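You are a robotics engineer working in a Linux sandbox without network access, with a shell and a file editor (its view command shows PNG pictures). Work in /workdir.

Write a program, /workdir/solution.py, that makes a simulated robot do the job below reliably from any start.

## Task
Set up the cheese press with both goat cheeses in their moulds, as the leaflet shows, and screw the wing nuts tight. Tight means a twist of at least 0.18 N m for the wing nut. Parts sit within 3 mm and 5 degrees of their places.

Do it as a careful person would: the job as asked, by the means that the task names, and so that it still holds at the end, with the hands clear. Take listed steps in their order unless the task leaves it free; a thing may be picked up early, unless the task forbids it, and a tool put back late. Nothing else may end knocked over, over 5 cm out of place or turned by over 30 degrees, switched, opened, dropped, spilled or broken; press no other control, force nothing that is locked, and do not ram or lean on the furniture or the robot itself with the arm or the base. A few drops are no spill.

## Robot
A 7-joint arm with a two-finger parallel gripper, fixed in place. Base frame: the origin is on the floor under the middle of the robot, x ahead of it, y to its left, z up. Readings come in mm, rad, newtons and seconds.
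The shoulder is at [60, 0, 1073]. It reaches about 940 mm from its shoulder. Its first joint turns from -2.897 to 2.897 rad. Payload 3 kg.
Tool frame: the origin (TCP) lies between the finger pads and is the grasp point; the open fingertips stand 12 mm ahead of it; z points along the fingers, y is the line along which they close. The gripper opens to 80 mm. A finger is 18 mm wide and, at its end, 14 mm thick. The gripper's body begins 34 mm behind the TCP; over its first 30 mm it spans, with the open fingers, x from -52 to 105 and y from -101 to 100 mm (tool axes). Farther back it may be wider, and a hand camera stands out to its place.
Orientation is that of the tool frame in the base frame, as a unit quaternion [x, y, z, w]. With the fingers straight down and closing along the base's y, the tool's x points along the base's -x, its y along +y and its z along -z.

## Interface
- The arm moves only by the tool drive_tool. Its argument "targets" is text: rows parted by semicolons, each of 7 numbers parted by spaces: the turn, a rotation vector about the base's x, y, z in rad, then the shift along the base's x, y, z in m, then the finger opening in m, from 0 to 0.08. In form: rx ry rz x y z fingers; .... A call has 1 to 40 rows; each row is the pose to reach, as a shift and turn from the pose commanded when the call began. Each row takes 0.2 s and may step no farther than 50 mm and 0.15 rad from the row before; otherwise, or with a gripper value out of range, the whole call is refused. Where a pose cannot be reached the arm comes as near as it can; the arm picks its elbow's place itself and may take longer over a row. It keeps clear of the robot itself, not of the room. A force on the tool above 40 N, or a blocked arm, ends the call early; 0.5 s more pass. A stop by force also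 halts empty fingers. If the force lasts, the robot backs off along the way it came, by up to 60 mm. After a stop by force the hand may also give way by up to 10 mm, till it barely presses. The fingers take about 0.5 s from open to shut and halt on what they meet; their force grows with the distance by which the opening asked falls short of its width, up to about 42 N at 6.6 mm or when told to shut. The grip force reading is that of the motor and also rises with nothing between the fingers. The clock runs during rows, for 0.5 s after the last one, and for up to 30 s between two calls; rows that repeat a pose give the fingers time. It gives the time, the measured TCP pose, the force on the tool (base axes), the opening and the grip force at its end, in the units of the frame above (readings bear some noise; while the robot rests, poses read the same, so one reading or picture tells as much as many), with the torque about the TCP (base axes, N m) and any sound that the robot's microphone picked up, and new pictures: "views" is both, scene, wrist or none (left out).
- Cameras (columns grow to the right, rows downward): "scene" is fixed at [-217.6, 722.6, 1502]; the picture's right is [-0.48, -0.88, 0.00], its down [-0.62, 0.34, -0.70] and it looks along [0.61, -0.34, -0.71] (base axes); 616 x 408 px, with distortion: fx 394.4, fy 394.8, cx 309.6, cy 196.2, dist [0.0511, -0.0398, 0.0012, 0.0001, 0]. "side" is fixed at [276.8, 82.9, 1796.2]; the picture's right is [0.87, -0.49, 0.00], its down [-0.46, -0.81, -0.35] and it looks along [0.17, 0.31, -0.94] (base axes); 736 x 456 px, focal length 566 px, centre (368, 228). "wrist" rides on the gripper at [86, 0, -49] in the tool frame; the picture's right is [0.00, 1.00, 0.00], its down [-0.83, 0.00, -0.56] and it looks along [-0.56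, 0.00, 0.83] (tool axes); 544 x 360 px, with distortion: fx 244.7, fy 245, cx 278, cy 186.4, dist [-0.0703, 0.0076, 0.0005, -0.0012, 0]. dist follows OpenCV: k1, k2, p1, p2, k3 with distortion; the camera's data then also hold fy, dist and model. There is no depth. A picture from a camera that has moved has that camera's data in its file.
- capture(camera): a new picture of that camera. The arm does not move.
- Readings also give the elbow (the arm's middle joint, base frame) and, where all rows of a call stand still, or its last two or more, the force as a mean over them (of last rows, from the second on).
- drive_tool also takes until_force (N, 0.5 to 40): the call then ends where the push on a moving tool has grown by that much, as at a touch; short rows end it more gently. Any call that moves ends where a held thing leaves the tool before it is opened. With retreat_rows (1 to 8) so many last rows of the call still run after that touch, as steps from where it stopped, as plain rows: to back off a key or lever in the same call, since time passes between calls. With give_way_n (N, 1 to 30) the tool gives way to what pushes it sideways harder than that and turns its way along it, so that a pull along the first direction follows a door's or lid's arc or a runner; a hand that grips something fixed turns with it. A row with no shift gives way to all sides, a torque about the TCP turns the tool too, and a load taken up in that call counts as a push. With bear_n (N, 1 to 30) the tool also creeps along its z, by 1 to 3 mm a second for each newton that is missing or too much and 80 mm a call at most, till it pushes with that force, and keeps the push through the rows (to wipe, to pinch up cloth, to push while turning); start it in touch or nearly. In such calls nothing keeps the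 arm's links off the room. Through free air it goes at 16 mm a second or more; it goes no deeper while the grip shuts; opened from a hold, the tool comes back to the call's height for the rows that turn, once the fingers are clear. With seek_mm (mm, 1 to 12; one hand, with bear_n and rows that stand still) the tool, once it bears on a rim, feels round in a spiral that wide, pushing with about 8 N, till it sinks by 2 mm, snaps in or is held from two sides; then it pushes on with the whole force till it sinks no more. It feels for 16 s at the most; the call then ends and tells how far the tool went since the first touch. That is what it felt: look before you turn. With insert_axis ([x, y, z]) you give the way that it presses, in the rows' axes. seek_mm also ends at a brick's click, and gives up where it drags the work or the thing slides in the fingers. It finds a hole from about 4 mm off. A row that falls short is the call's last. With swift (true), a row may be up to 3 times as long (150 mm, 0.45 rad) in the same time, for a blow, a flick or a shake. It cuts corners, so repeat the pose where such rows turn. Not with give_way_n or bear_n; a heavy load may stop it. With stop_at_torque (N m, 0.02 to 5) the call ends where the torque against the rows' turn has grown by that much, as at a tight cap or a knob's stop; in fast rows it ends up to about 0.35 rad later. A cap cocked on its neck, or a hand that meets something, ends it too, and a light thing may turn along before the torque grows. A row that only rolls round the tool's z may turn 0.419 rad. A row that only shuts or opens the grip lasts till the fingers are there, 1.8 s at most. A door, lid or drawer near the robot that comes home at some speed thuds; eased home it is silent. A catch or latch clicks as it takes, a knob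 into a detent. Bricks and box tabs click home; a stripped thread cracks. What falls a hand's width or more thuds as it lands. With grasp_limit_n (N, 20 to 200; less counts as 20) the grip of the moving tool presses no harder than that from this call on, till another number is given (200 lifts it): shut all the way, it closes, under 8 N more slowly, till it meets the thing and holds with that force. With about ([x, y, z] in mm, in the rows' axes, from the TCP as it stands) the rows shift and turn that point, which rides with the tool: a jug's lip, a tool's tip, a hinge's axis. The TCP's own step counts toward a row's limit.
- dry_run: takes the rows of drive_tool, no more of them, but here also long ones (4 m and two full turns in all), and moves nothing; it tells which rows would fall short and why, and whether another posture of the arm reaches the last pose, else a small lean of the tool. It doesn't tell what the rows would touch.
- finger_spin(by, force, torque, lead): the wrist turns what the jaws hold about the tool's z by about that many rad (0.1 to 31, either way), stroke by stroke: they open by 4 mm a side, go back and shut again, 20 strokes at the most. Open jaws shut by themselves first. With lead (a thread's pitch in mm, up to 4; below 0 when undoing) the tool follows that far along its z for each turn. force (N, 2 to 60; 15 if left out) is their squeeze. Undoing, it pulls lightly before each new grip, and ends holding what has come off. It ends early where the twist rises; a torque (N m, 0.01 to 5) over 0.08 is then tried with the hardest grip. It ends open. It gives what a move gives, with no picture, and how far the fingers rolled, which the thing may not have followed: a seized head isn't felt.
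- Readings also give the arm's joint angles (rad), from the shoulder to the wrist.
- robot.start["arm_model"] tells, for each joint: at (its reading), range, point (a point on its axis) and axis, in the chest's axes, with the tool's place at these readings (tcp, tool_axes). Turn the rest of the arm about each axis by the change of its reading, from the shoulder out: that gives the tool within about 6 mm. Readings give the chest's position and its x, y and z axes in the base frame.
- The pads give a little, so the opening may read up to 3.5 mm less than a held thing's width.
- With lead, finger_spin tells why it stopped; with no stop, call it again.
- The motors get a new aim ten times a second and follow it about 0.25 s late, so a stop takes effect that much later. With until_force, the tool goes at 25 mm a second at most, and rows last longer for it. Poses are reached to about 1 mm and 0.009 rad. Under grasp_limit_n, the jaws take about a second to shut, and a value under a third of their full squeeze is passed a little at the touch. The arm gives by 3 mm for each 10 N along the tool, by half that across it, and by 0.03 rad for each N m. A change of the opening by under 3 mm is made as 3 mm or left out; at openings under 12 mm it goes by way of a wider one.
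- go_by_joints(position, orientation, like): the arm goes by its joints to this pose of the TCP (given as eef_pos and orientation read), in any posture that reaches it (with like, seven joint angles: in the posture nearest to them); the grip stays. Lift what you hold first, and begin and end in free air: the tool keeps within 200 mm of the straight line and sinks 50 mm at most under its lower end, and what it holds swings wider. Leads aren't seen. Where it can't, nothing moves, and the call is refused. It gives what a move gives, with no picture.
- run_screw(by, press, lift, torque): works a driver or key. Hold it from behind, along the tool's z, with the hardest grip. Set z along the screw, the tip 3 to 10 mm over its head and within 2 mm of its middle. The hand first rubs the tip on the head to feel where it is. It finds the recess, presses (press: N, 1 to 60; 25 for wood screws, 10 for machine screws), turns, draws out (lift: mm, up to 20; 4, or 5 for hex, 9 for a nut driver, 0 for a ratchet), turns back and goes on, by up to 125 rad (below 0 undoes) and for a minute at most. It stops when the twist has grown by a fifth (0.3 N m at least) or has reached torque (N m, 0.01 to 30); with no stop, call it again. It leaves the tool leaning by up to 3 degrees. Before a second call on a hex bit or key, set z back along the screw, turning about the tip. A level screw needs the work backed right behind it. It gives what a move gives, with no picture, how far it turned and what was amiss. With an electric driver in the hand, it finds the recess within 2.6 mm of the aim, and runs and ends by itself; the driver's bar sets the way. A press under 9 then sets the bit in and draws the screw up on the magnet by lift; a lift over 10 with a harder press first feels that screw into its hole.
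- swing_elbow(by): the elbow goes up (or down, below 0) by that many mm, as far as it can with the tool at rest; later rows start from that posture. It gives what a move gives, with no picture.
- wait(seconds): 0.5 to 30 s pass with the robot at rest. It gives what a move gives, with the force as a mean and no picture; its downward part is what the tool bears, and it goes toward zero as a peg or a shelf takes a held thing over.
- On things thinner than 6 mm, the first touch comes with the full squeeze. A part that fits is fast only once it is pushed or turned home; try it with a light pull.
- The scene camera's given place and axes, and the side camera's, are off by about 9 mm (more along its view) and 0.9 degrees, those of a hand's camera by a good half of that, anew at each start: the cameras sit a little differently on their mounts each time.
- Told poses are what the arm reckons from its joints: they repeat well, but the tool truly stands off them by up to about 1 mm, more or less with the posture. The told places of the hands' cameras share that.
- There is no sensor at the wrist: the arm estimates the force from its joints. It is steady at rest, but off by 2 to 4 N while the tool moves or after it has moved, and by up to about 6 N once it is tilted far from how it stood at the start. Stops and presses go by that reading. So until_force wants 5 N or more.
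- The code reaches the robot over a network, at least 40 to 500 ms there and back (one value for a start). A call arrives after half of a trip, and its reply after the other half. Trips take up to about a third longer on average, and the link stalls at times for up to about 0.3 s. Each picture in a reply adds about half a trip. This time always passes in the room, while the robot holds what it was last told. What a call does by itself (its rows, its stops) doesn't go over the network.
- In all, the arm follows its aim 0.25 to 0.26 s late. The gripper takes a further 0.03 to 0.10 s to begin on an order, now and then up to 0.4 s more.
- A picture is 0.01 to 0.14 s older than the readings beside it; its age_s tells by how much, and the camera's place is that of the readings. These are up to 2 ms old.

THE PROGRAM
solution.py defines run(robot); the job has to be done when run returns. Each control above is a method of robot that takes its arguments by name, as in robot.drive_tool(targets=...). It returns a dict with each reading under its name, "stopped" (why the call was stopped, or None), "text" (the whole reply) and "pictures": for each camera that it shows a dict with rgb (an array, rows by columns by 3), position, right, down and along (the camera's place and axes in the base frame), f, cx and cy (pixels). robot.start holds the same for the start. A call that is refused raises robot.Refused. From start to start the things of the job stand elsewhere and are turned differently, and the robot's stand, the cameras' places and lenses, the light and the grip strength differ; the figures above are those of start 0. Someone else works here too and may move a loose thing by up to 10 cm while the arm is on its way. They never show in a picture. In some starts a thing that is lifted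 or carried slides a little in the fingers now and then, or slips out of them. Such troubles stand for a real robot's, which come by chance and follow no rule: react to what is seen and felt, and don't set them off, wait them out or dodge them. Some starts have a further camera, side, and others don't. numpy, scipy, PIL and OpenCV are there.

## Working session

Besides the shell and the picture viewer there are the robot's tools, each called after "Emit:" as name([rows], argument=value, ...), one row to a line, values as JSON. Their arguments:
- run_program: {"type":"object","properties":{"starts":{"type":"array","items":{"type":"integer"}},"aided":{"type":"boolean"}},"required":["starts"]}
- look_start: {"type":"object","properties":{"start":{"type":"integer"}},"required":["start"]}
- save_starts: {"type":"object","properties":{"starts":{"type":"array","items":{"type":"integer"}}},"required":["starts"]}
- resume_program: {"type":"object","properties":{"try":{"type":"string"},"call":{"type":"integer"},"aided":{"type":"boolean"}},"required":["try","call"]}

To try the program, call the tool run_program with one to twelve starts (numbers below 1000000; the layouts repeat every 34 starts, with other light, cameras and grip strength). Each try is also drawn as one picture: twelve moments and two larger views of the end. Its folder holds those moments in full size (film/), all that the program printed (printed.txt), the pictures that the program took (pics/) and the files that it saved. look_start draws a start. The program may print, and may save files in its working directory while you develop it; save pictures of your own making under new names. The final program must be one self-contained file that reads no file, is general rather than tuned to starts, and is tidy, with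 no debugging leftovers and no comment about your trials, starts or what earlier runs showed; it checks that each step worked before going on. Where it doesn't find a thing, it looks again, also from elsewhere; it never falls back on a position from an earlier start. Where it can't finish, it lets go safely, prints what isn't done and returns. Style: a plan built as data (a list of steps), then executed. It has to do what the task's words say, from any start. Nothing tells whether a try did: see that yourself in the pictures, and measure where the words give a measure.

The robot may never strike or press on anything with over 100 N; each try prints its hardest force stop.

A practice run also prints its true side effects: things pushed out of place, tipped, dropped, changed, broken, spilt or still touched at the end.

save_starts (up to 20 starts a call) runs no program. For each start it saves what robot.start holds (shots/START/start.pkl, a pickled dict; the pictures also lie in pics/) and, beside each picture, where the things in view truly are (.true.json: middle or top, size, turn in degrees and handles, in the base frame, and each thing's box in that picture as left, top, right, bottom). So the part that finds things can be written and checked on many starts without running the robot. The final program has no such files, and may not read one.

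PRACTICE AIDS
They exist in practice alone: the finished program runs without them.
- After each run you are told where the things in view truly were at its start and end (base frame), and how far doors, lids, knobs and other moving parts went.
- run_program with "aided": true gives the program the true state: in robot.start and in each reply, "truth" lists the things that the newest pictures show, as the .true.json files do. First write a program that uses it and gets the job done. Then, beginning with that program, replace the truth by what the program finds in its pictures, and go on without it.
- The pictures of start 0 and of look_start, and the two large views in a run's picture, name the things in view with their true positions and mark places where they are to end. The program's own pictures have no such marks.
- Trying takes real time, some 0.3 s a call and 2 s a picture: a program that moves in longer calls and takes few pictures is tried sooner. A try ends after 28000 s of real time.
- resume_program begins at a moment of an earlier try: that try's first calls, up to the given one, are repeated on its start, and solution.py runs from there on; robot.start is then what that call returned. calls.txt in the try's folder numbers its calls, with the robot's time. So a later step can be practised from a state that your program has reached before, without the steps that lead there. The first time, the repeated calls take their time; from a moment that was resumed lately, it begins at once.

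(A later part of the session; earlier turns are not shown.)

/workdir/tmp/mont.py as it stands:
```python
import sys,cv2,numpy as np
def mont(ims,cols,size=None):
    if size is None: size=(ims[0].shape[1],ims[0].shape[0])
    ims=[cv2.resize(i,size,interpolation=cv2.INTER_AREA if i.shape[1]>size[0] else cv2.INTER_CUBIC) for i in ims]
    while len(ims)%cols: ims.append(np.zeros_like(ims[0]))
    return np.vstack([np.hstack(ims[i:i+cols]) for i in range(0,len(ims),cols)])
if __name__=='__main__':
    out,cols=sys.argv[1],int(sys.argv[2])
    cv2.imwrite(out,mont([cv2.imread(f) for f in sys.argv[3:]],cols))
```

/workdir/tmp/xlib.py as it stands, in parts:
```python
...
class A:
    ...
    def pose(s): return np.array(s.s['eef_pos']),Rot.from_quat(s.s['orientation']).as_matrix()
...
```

View /workdir/tmp/m1.png

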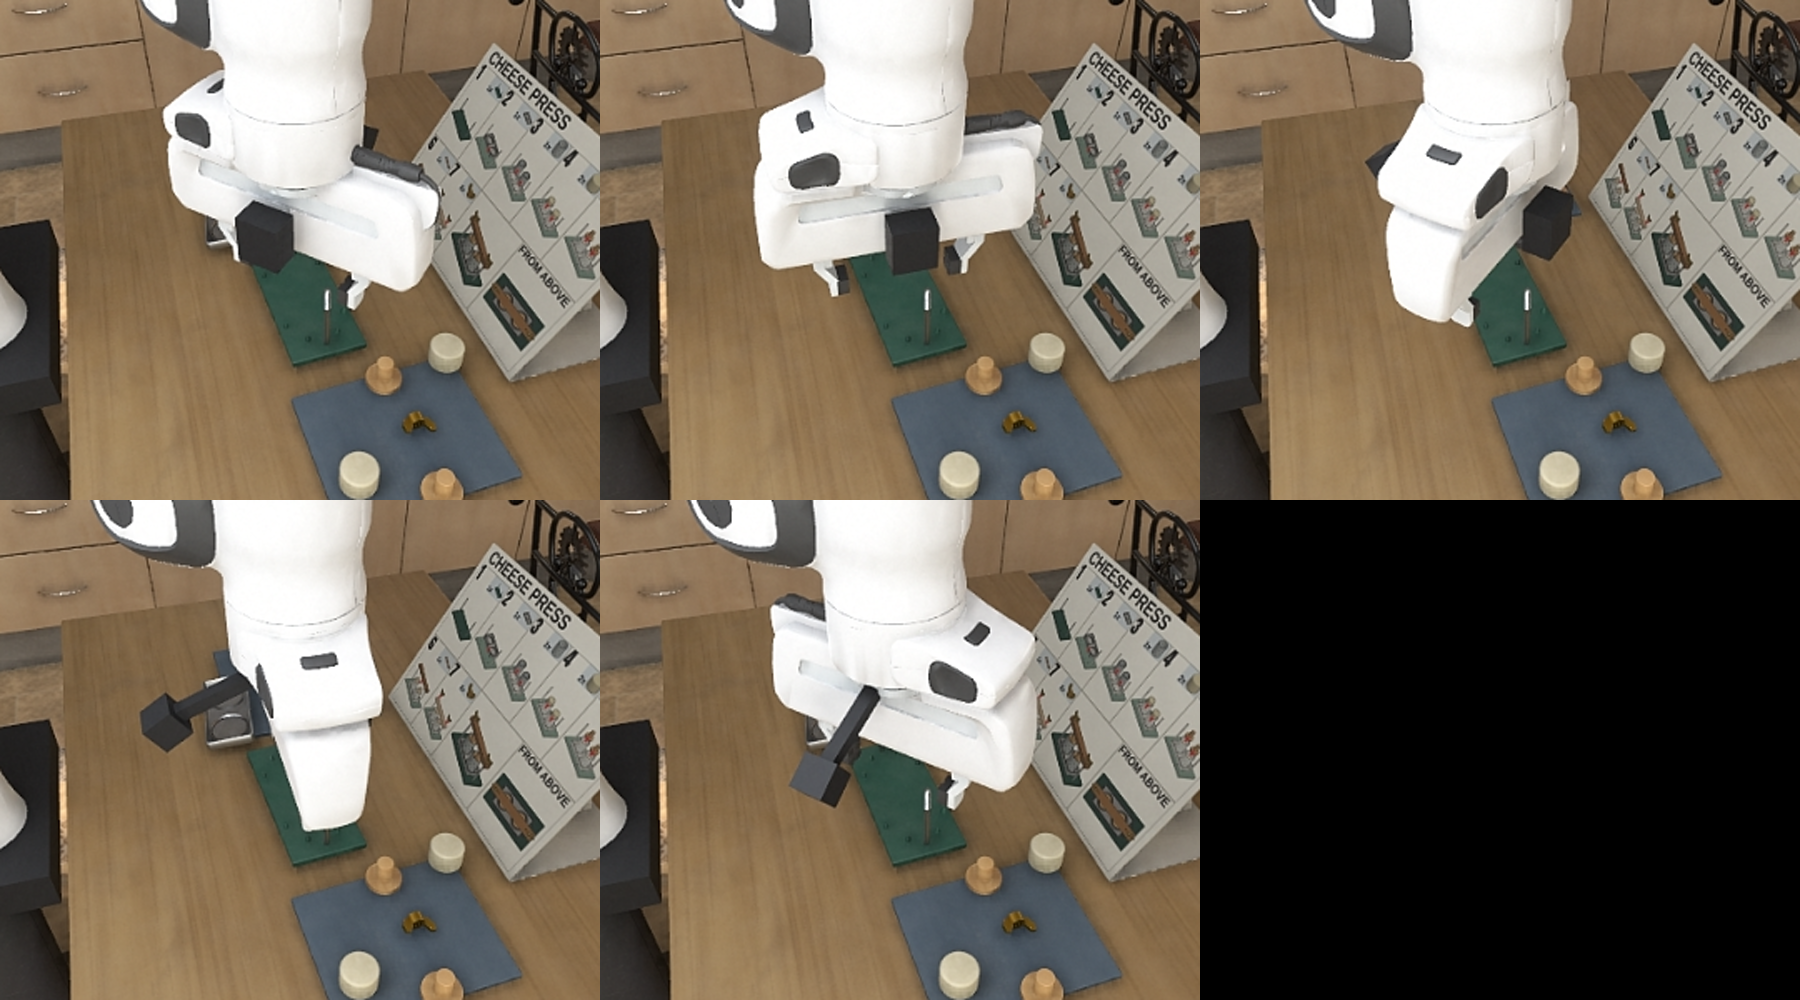

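View /workdir/tmp/m2.png

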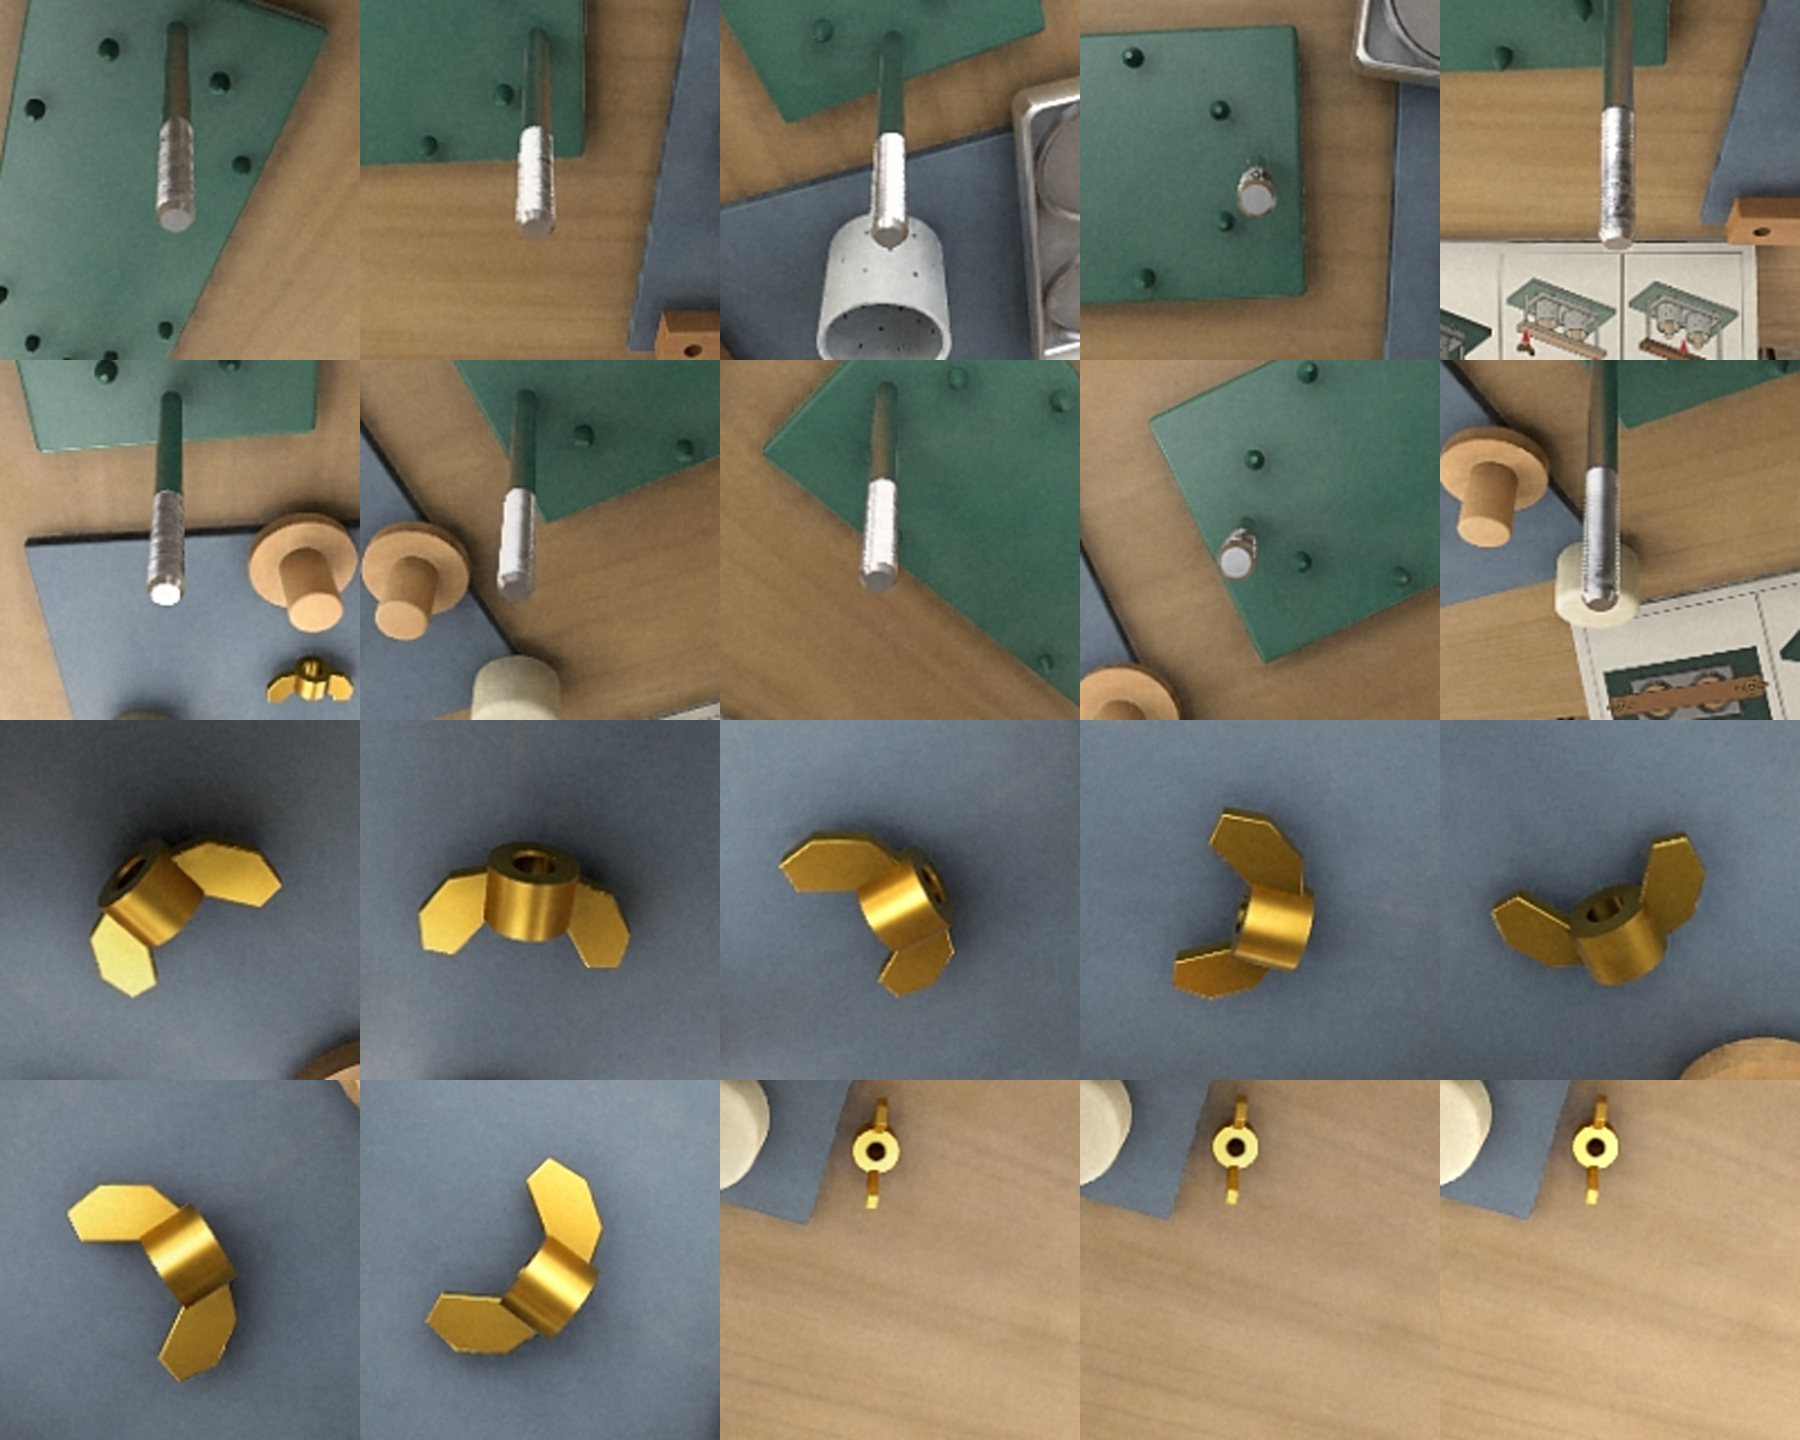

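```bash
cd /workdir; mkdir -p dev; cat > dev/ba.py <<'E'
"""Offline reference hand-eye calibration by SIFT + epipolar / triangulation."""
import numpy as np,cv2,pickle,itertools
from scipy.spatial.transform import Rotation as Rot
from scipy.optimize import least_squares
def norm_pts(p,uv):
    K=np.array([[p['f'],0,p['cx']],[0,p['fy'],p['cy']],[0,0,1]])
    return cv2.undistortPointsIter(uv.reshape(-1,1,2).astype(np.float64),K,np.array(p['dist']),None,None,(3,30,1e-9)).reshape(-1,2)
def campose(p):
    R=np.c_[p['right'],p['down'],p['along']]; u,_,v=np.linalg.svd(R); return u@v,np.array(p['position'],float)
def calib(P,verbose=True):
    sift=cv2.SIFT_create(contrastThreshold=0.02,enable_precise_upscale=True)
    F=[]
    for p in P:
        g=cv2.cvtColor(p['rgb'],cv2.COLOR_RGB2GRAY); m=np.full(g.shape,255,np.uint8); m[250:,:200]=0; m[250:,350:]=0
        k,d=sift.detectAndCompute(g,m)
        F.append((np.c_[norm_pts(p,np.array([q.pt for q in k])),np.ones(len(k))],d))
    C=[campose(p) for p in P]; bf=cv2.BFMatcher(); M=[]
    for i,j in itertools.combinations(range(len(P)),2):
        if np.linalg.norm(C[i][1]-C[j][1])<40: continue
        m=[(a.queryIdx,a.trainIdx) for a,b in bf.knnMatch(F[i][1],F[j][1],k=2) if a.distance<0.7*b.distance]
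        if len(m)>8: m=np.array(m); M.append((i,j,F[i][0][m[:,0]],F[j][0][m[:,1]]))
    def res(x,per=False):
        dR=Rot.from_rotvec(x[:3]).as_matrix(); o=[]
        for i,j,a,b in M:
            Ri,ti=C[i][0]@dR,C[i][1]+C[i][0]@x[3:6]; Rj,tj=C[j][0]@dR,C[j][1]+C[j][0]@x[3:6]
            t=Rj.T@(ti-tj); E=np.cross(t,(Rj.T@Ri).T).T
            l=a@E.T; l2=b@E
            o.append(245*(l*b).sum(1)/np.sqrt((l[:,:2]**2).sum(1)+(l2[:,:2]**2).sum(1)))
        return np.concatenate(o)
    x=np.zeros(6)
    for s in(4,1.5,0.5):
        r=least_squares(res,x,loss='cauchy',f_scale=s,x_scale=[.01]*3+[1]*3); x=r.x
    e=res(x)
    if verbose: print(len(M),len(e),'median',np.median(abs(e)),np.round(x[:3],4),np.round(x[3:],2))
    return x
if __name__=='__main__':
    D=pickle.load(open('/workdir/runs/004_start24/data.pkl','rb'))
    P=[r['pictures']['wrist'] for n,r in D if n!='hand']
    calib(P[:11]); calib(P[11:33]); calib(P[:48:2]); calib(P[1:48:2]); calib(P[:48])
E
python3 dev/ba.py
```

```text
46 1509 median 0.6250397347468958 [-0.0067 -0.0008  0.0069] [ 3.95 -4.26 15.52]
105 1875 median 18.883773472658188 [-0.0055  0.0016  0.0042] [ 2.99 -4.19  5.35]
128 2455 median 9.358483492068977 [-0.006   0.0023  0.0032] [ 2.82 -4.48  6.39]
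91 1533 median 15.994276860468387 [-0.007   0.0013  0.0034] [ 3.08 -4.31  5.61]
443 8401 median 10.297422091594356 [-0.0067  0.002   0.0038] [ 2.91 -4.35  5.78]
```

```bash
cd /workdir; mkdir -p src; cat > src/a_geom.py <<'E'
import numpy as np
import cv2
from scipy.spatial import ConvexHull, cKDTree
from scipy.spatial.transform import Rotation

X, Y, Z = np.eye(3)


# ---------------------------------------------------------------- poses

def unit(v):
    return v / np.maximum(np.linalg.norm(v, axis=-1, keepdims=True), 1e-9)


def turn(axis, degrees):
    return Rotation.from_rotvec(unit(np.asarray(axis, float)) * np.radians(degrees)).as_matrix()


def angle(a, b):
    return np.degrees(np.arccos(np.clip(unit(a) @ unit(b), -1, 1)))


def heading(v):
    return np.degrees(np.arctan2(v[1], v[0]))


def shortest_turn(a, b):
    return turn(np.cross(a, b), angle(a, b))


class Pose:
    """A rigid placement: axes R (as columns) and origin p in mm."""

    def __init__(self, R=np.eye(3), p=(0, 0, 0)):
        self.R, self.p = np.array(R, float), np.array(p, float)

    def __matmul__(self, other):
        return Pose(self.R @ other.R, self(other.p))

    def __call__(self, points):
        return np.asarray(points, float) @ self.R.T + self.p

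    def inv(self):
        return Pose(self.R.T, -self.R.T @ self.p)

    def shifted(self, by):
        return Pose(self.R, self.p + by)

    def nudged(self, step):
        """Turned about its origin by step[:3] and shifted by step[3:], in the outer axes."""
        return Pose(Rotation.from_rotvec(step[:3]).as_matrix() @ self.R, self.p + step[3:])

    def step_to(self, other):
        return np.r_[Rotation.from_matrix(other.R @ self.R.T).as_rotvec(), other.p - self.p]

    def tilt(self):
        return angle(self.R[:, 2], Z)


# ---------------------------------------------------------------- solids

class Convex:
    """The convex hull of some points, as face planes and edges."""

    def __init__(self, points):
        self.corners = np.asarray(points, float)
        hull = ConvexHull(self.corners)
        self.planes = np.unique(hull.equations.round(5), axis=0)
        self.triangles, self.normals = self.corners[hull.simplices], hull.equations[:, :3]
        self.edges = [(*self.corners[np.delete(hull.simplices[i], k)], self.normals[i], self.normals[j])
                      for i, near in enumerate(hull.neighbors) for k, j in enumerate(near)
                      if i < j and self.normals[i] @ self.normals[j] < 0.9999]

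    def span(self, points, eye, grow):
        """Where the rays from the points (0) to the eye (1) enter and leave the hull."""
        start = points @ self.planes[:, :3].T + (self.planes[:, 3] - grow)
        rate = self.planes[:, :3] @ eye + (self.planes[:, 3] - grow) - start
        at = -start / np.where(np.abs(rate) < 1e-9, 1e-9, rate)
        return np.where(rate < 0, at, 0).max(1).clip(0), np.where(rate >= 0, at, 1).min(1).clip(None, 1)

    def distance(self, points):
        return (points @ self.planes[:, :3].T + self.planes[:, 3]).max(1)


def lathe(profile, at=(0, 0), sides=36):
    a = np.arange(sides) * 2 * np.pi / sides
    even = 2 / (1 + np.cos(np.pi / sides))
    return Convex([(at[0] + r * even * c, at[1] + r * even * s, z)
                   for r, z in profile for c, s in zip(np.cos(a), np.sin(a))])


def cylinder(radius, z0, z1, at=(0, 0), sides=36):
    return lathe([(radius, z0), (radius, z1)], at, sides)


def box(xs, ys, zs):
    return Convex([(x, y, z) for x in xs for y in ys for z in zs])


def slab(length, width, z0, z1, corner=0.0):
    arc = np.radians([0, 30, 60, 90])
    return Convex([(sx * (length / 2 - corner + corner * np.cos(a)), sy * (width / 2 - corner + corner * np.sin(a)), z)
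                   for sx in (-1, 1) for sy in (-1, 1) for a in arc for z in (z0, z1)])


class Shape:
    """A union of solids, each a convex body followed by the hollows cut from it."""

    def __init__(self, solids, spacing):
        self.solids = solids
        rows = []
        for solid in solids:
            for piece in solid:
                for a, b, n1, n2 in piece.edges:
                    count = max(1, round(np.linalg.norm(b - a) / spacing))
                    rows += [np.r_[a + (b - a) * (i + 0.5) / count, (b - a) / count, n1, n2, piece is not solid[0]]
                             for i in range(count)]
        rows = np.array(rows)
        self.points, self.tangents, self.n1, self.n2 = np.split(rows[:, :12], 4, axis=1)
        self.inner = rows[:, 12] > 0
        self.sharp = (self.n1 * self.n2).sum(1) < 0.5
        self.corners = np.vstack([solid[0].corners for solid in solids])
        self.centre = (self.corners.min(0) + self.corners.max(0)) / 2
        self.radius = np.linalg.norm(self.corners - self.centre, axis=1).max()

    def hides(self, points, eye, slack=0.25):
        hidden = np.zeros(len(points), bool)
        for body, *hollows in self.solids:
            enter, leave = body.span(points, eye, -slack)
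            hit = leave > enter
            for hollow in hollows:
                h_enter, h_leave = hollow.span(points, eye, slack)
                hit &= (h_enter > enter) | (h_leave < leave)
            hidden |= hit
        return hidden

    def contour(self, eye):
        """The indices of the edge points that show from the eye, and which of them lie on an outline."""
        sight = eye - self.points
        front1, front2 = (sight * self.n1).sum(1) > 0, (sight * self.n2).sum(1) > 0
        outline = (front1 != front2) & ~self.inner
        index = np.flatnonzero(outline | (self.sharp & (front1 | self.inner)))
        index = index[~self.hides(self.points[index], eye)]
        return index, outline[index]
E
cat > dev/ortho.py <<'E'
import sys; sys.path[:0]=['/workdir/src','/workdir/dev','/workdir/tmp']
from a_geom import *
from ba import campose
from mont import mont
def proj(p,x,P):
    R,t=campose(p); t=t+R@x[3:]; R=R@Rotation.from_rotvec(x[:3]).as_matrix()
    q=(P-t)@R; a,b=q[...,0]/q[...,2],q[...,1]/q[...,2]; k1,k2,p1,p2,k3=p['dist']; r=a*a+b*b; g=1+k1*r+k2*r*r
    return np.stack([p['f']*(a*g+2*p1*a*b+p2*(r+2*a*a))+p['cx'],p['fy']*(b*g+p1*(r+2*b*b)+2*p2*a*b)+p['cy']],-1)
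def ortho(p,x,pose,xr,yr,s,grid=10):
    u,v=np.meshgrid(np.arange(xr[0],xr[1],1/s),np.arange(yr[1],yr[0],-1/s))
    uv=proj(p,x,pose(np.stack([u,v,0*u],-1))).astype(np.float32)
    im=cv2.remap(np.ascontiguousarray(p['rgb'][...,::-1]),uv[...,0],uv[...,1],cv2.INTER_CUBIC)
    o=im.copy()
    for g in range(-300,300,grid):
        cv2.line(o,(int((g-xr[0])*s),0),(int((g-xr[0])*s),9999),(0,0,255) if g==0 else (255,255,255),1)
        cv2.line(o,(0,int((yr[1]-g)*s)),(9999,int((yr[1]-g)*s)),(0,0,255) if g==0 else (255,255,255),1)
    return cv2.addWeighted(im,0.75,o,0.25,0)
E
python3 - <<'E'
import sys; sys.path[:0]=['/workdir/dev']
from ortho import *
import pickle
D=pickle.load(open('/workdir/runs/004_start24/data.pkl','rb'))
W=lambda i:D[i][1]['pictures']['wrist']
x=np.array([-0.0067,0.002,0.0038,2.91,-4.35,5.78])
B=Pose(turn(Z,-86),(532,-84,752))
a=[ortho(W(i),x,B,(-130,130),(-65,65),3.4) for i in(1,14)]
a+=[ortho(W(i),x,Pose(turn(Z,-97),(460,140,762)),(-130,130),(-65,65),3.4) for i in(24,22)]
a+=[ortho(W(i),x,Pose(turn(Z,-90),(686,205,770)),(-130,130),(-65,65),3.4) for i in(32,30)]
cv2.imwrite('/workdir/tmp/m1.png',mont(a,2))
cv2.imwrite('/workdir/tmp/m2.png',mont([W(i)['rgb'][90:290,178:378,::-1] for i in (26,28,34,36,38,40)],3,(520,520)))
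E
```

```text
(no output)
```

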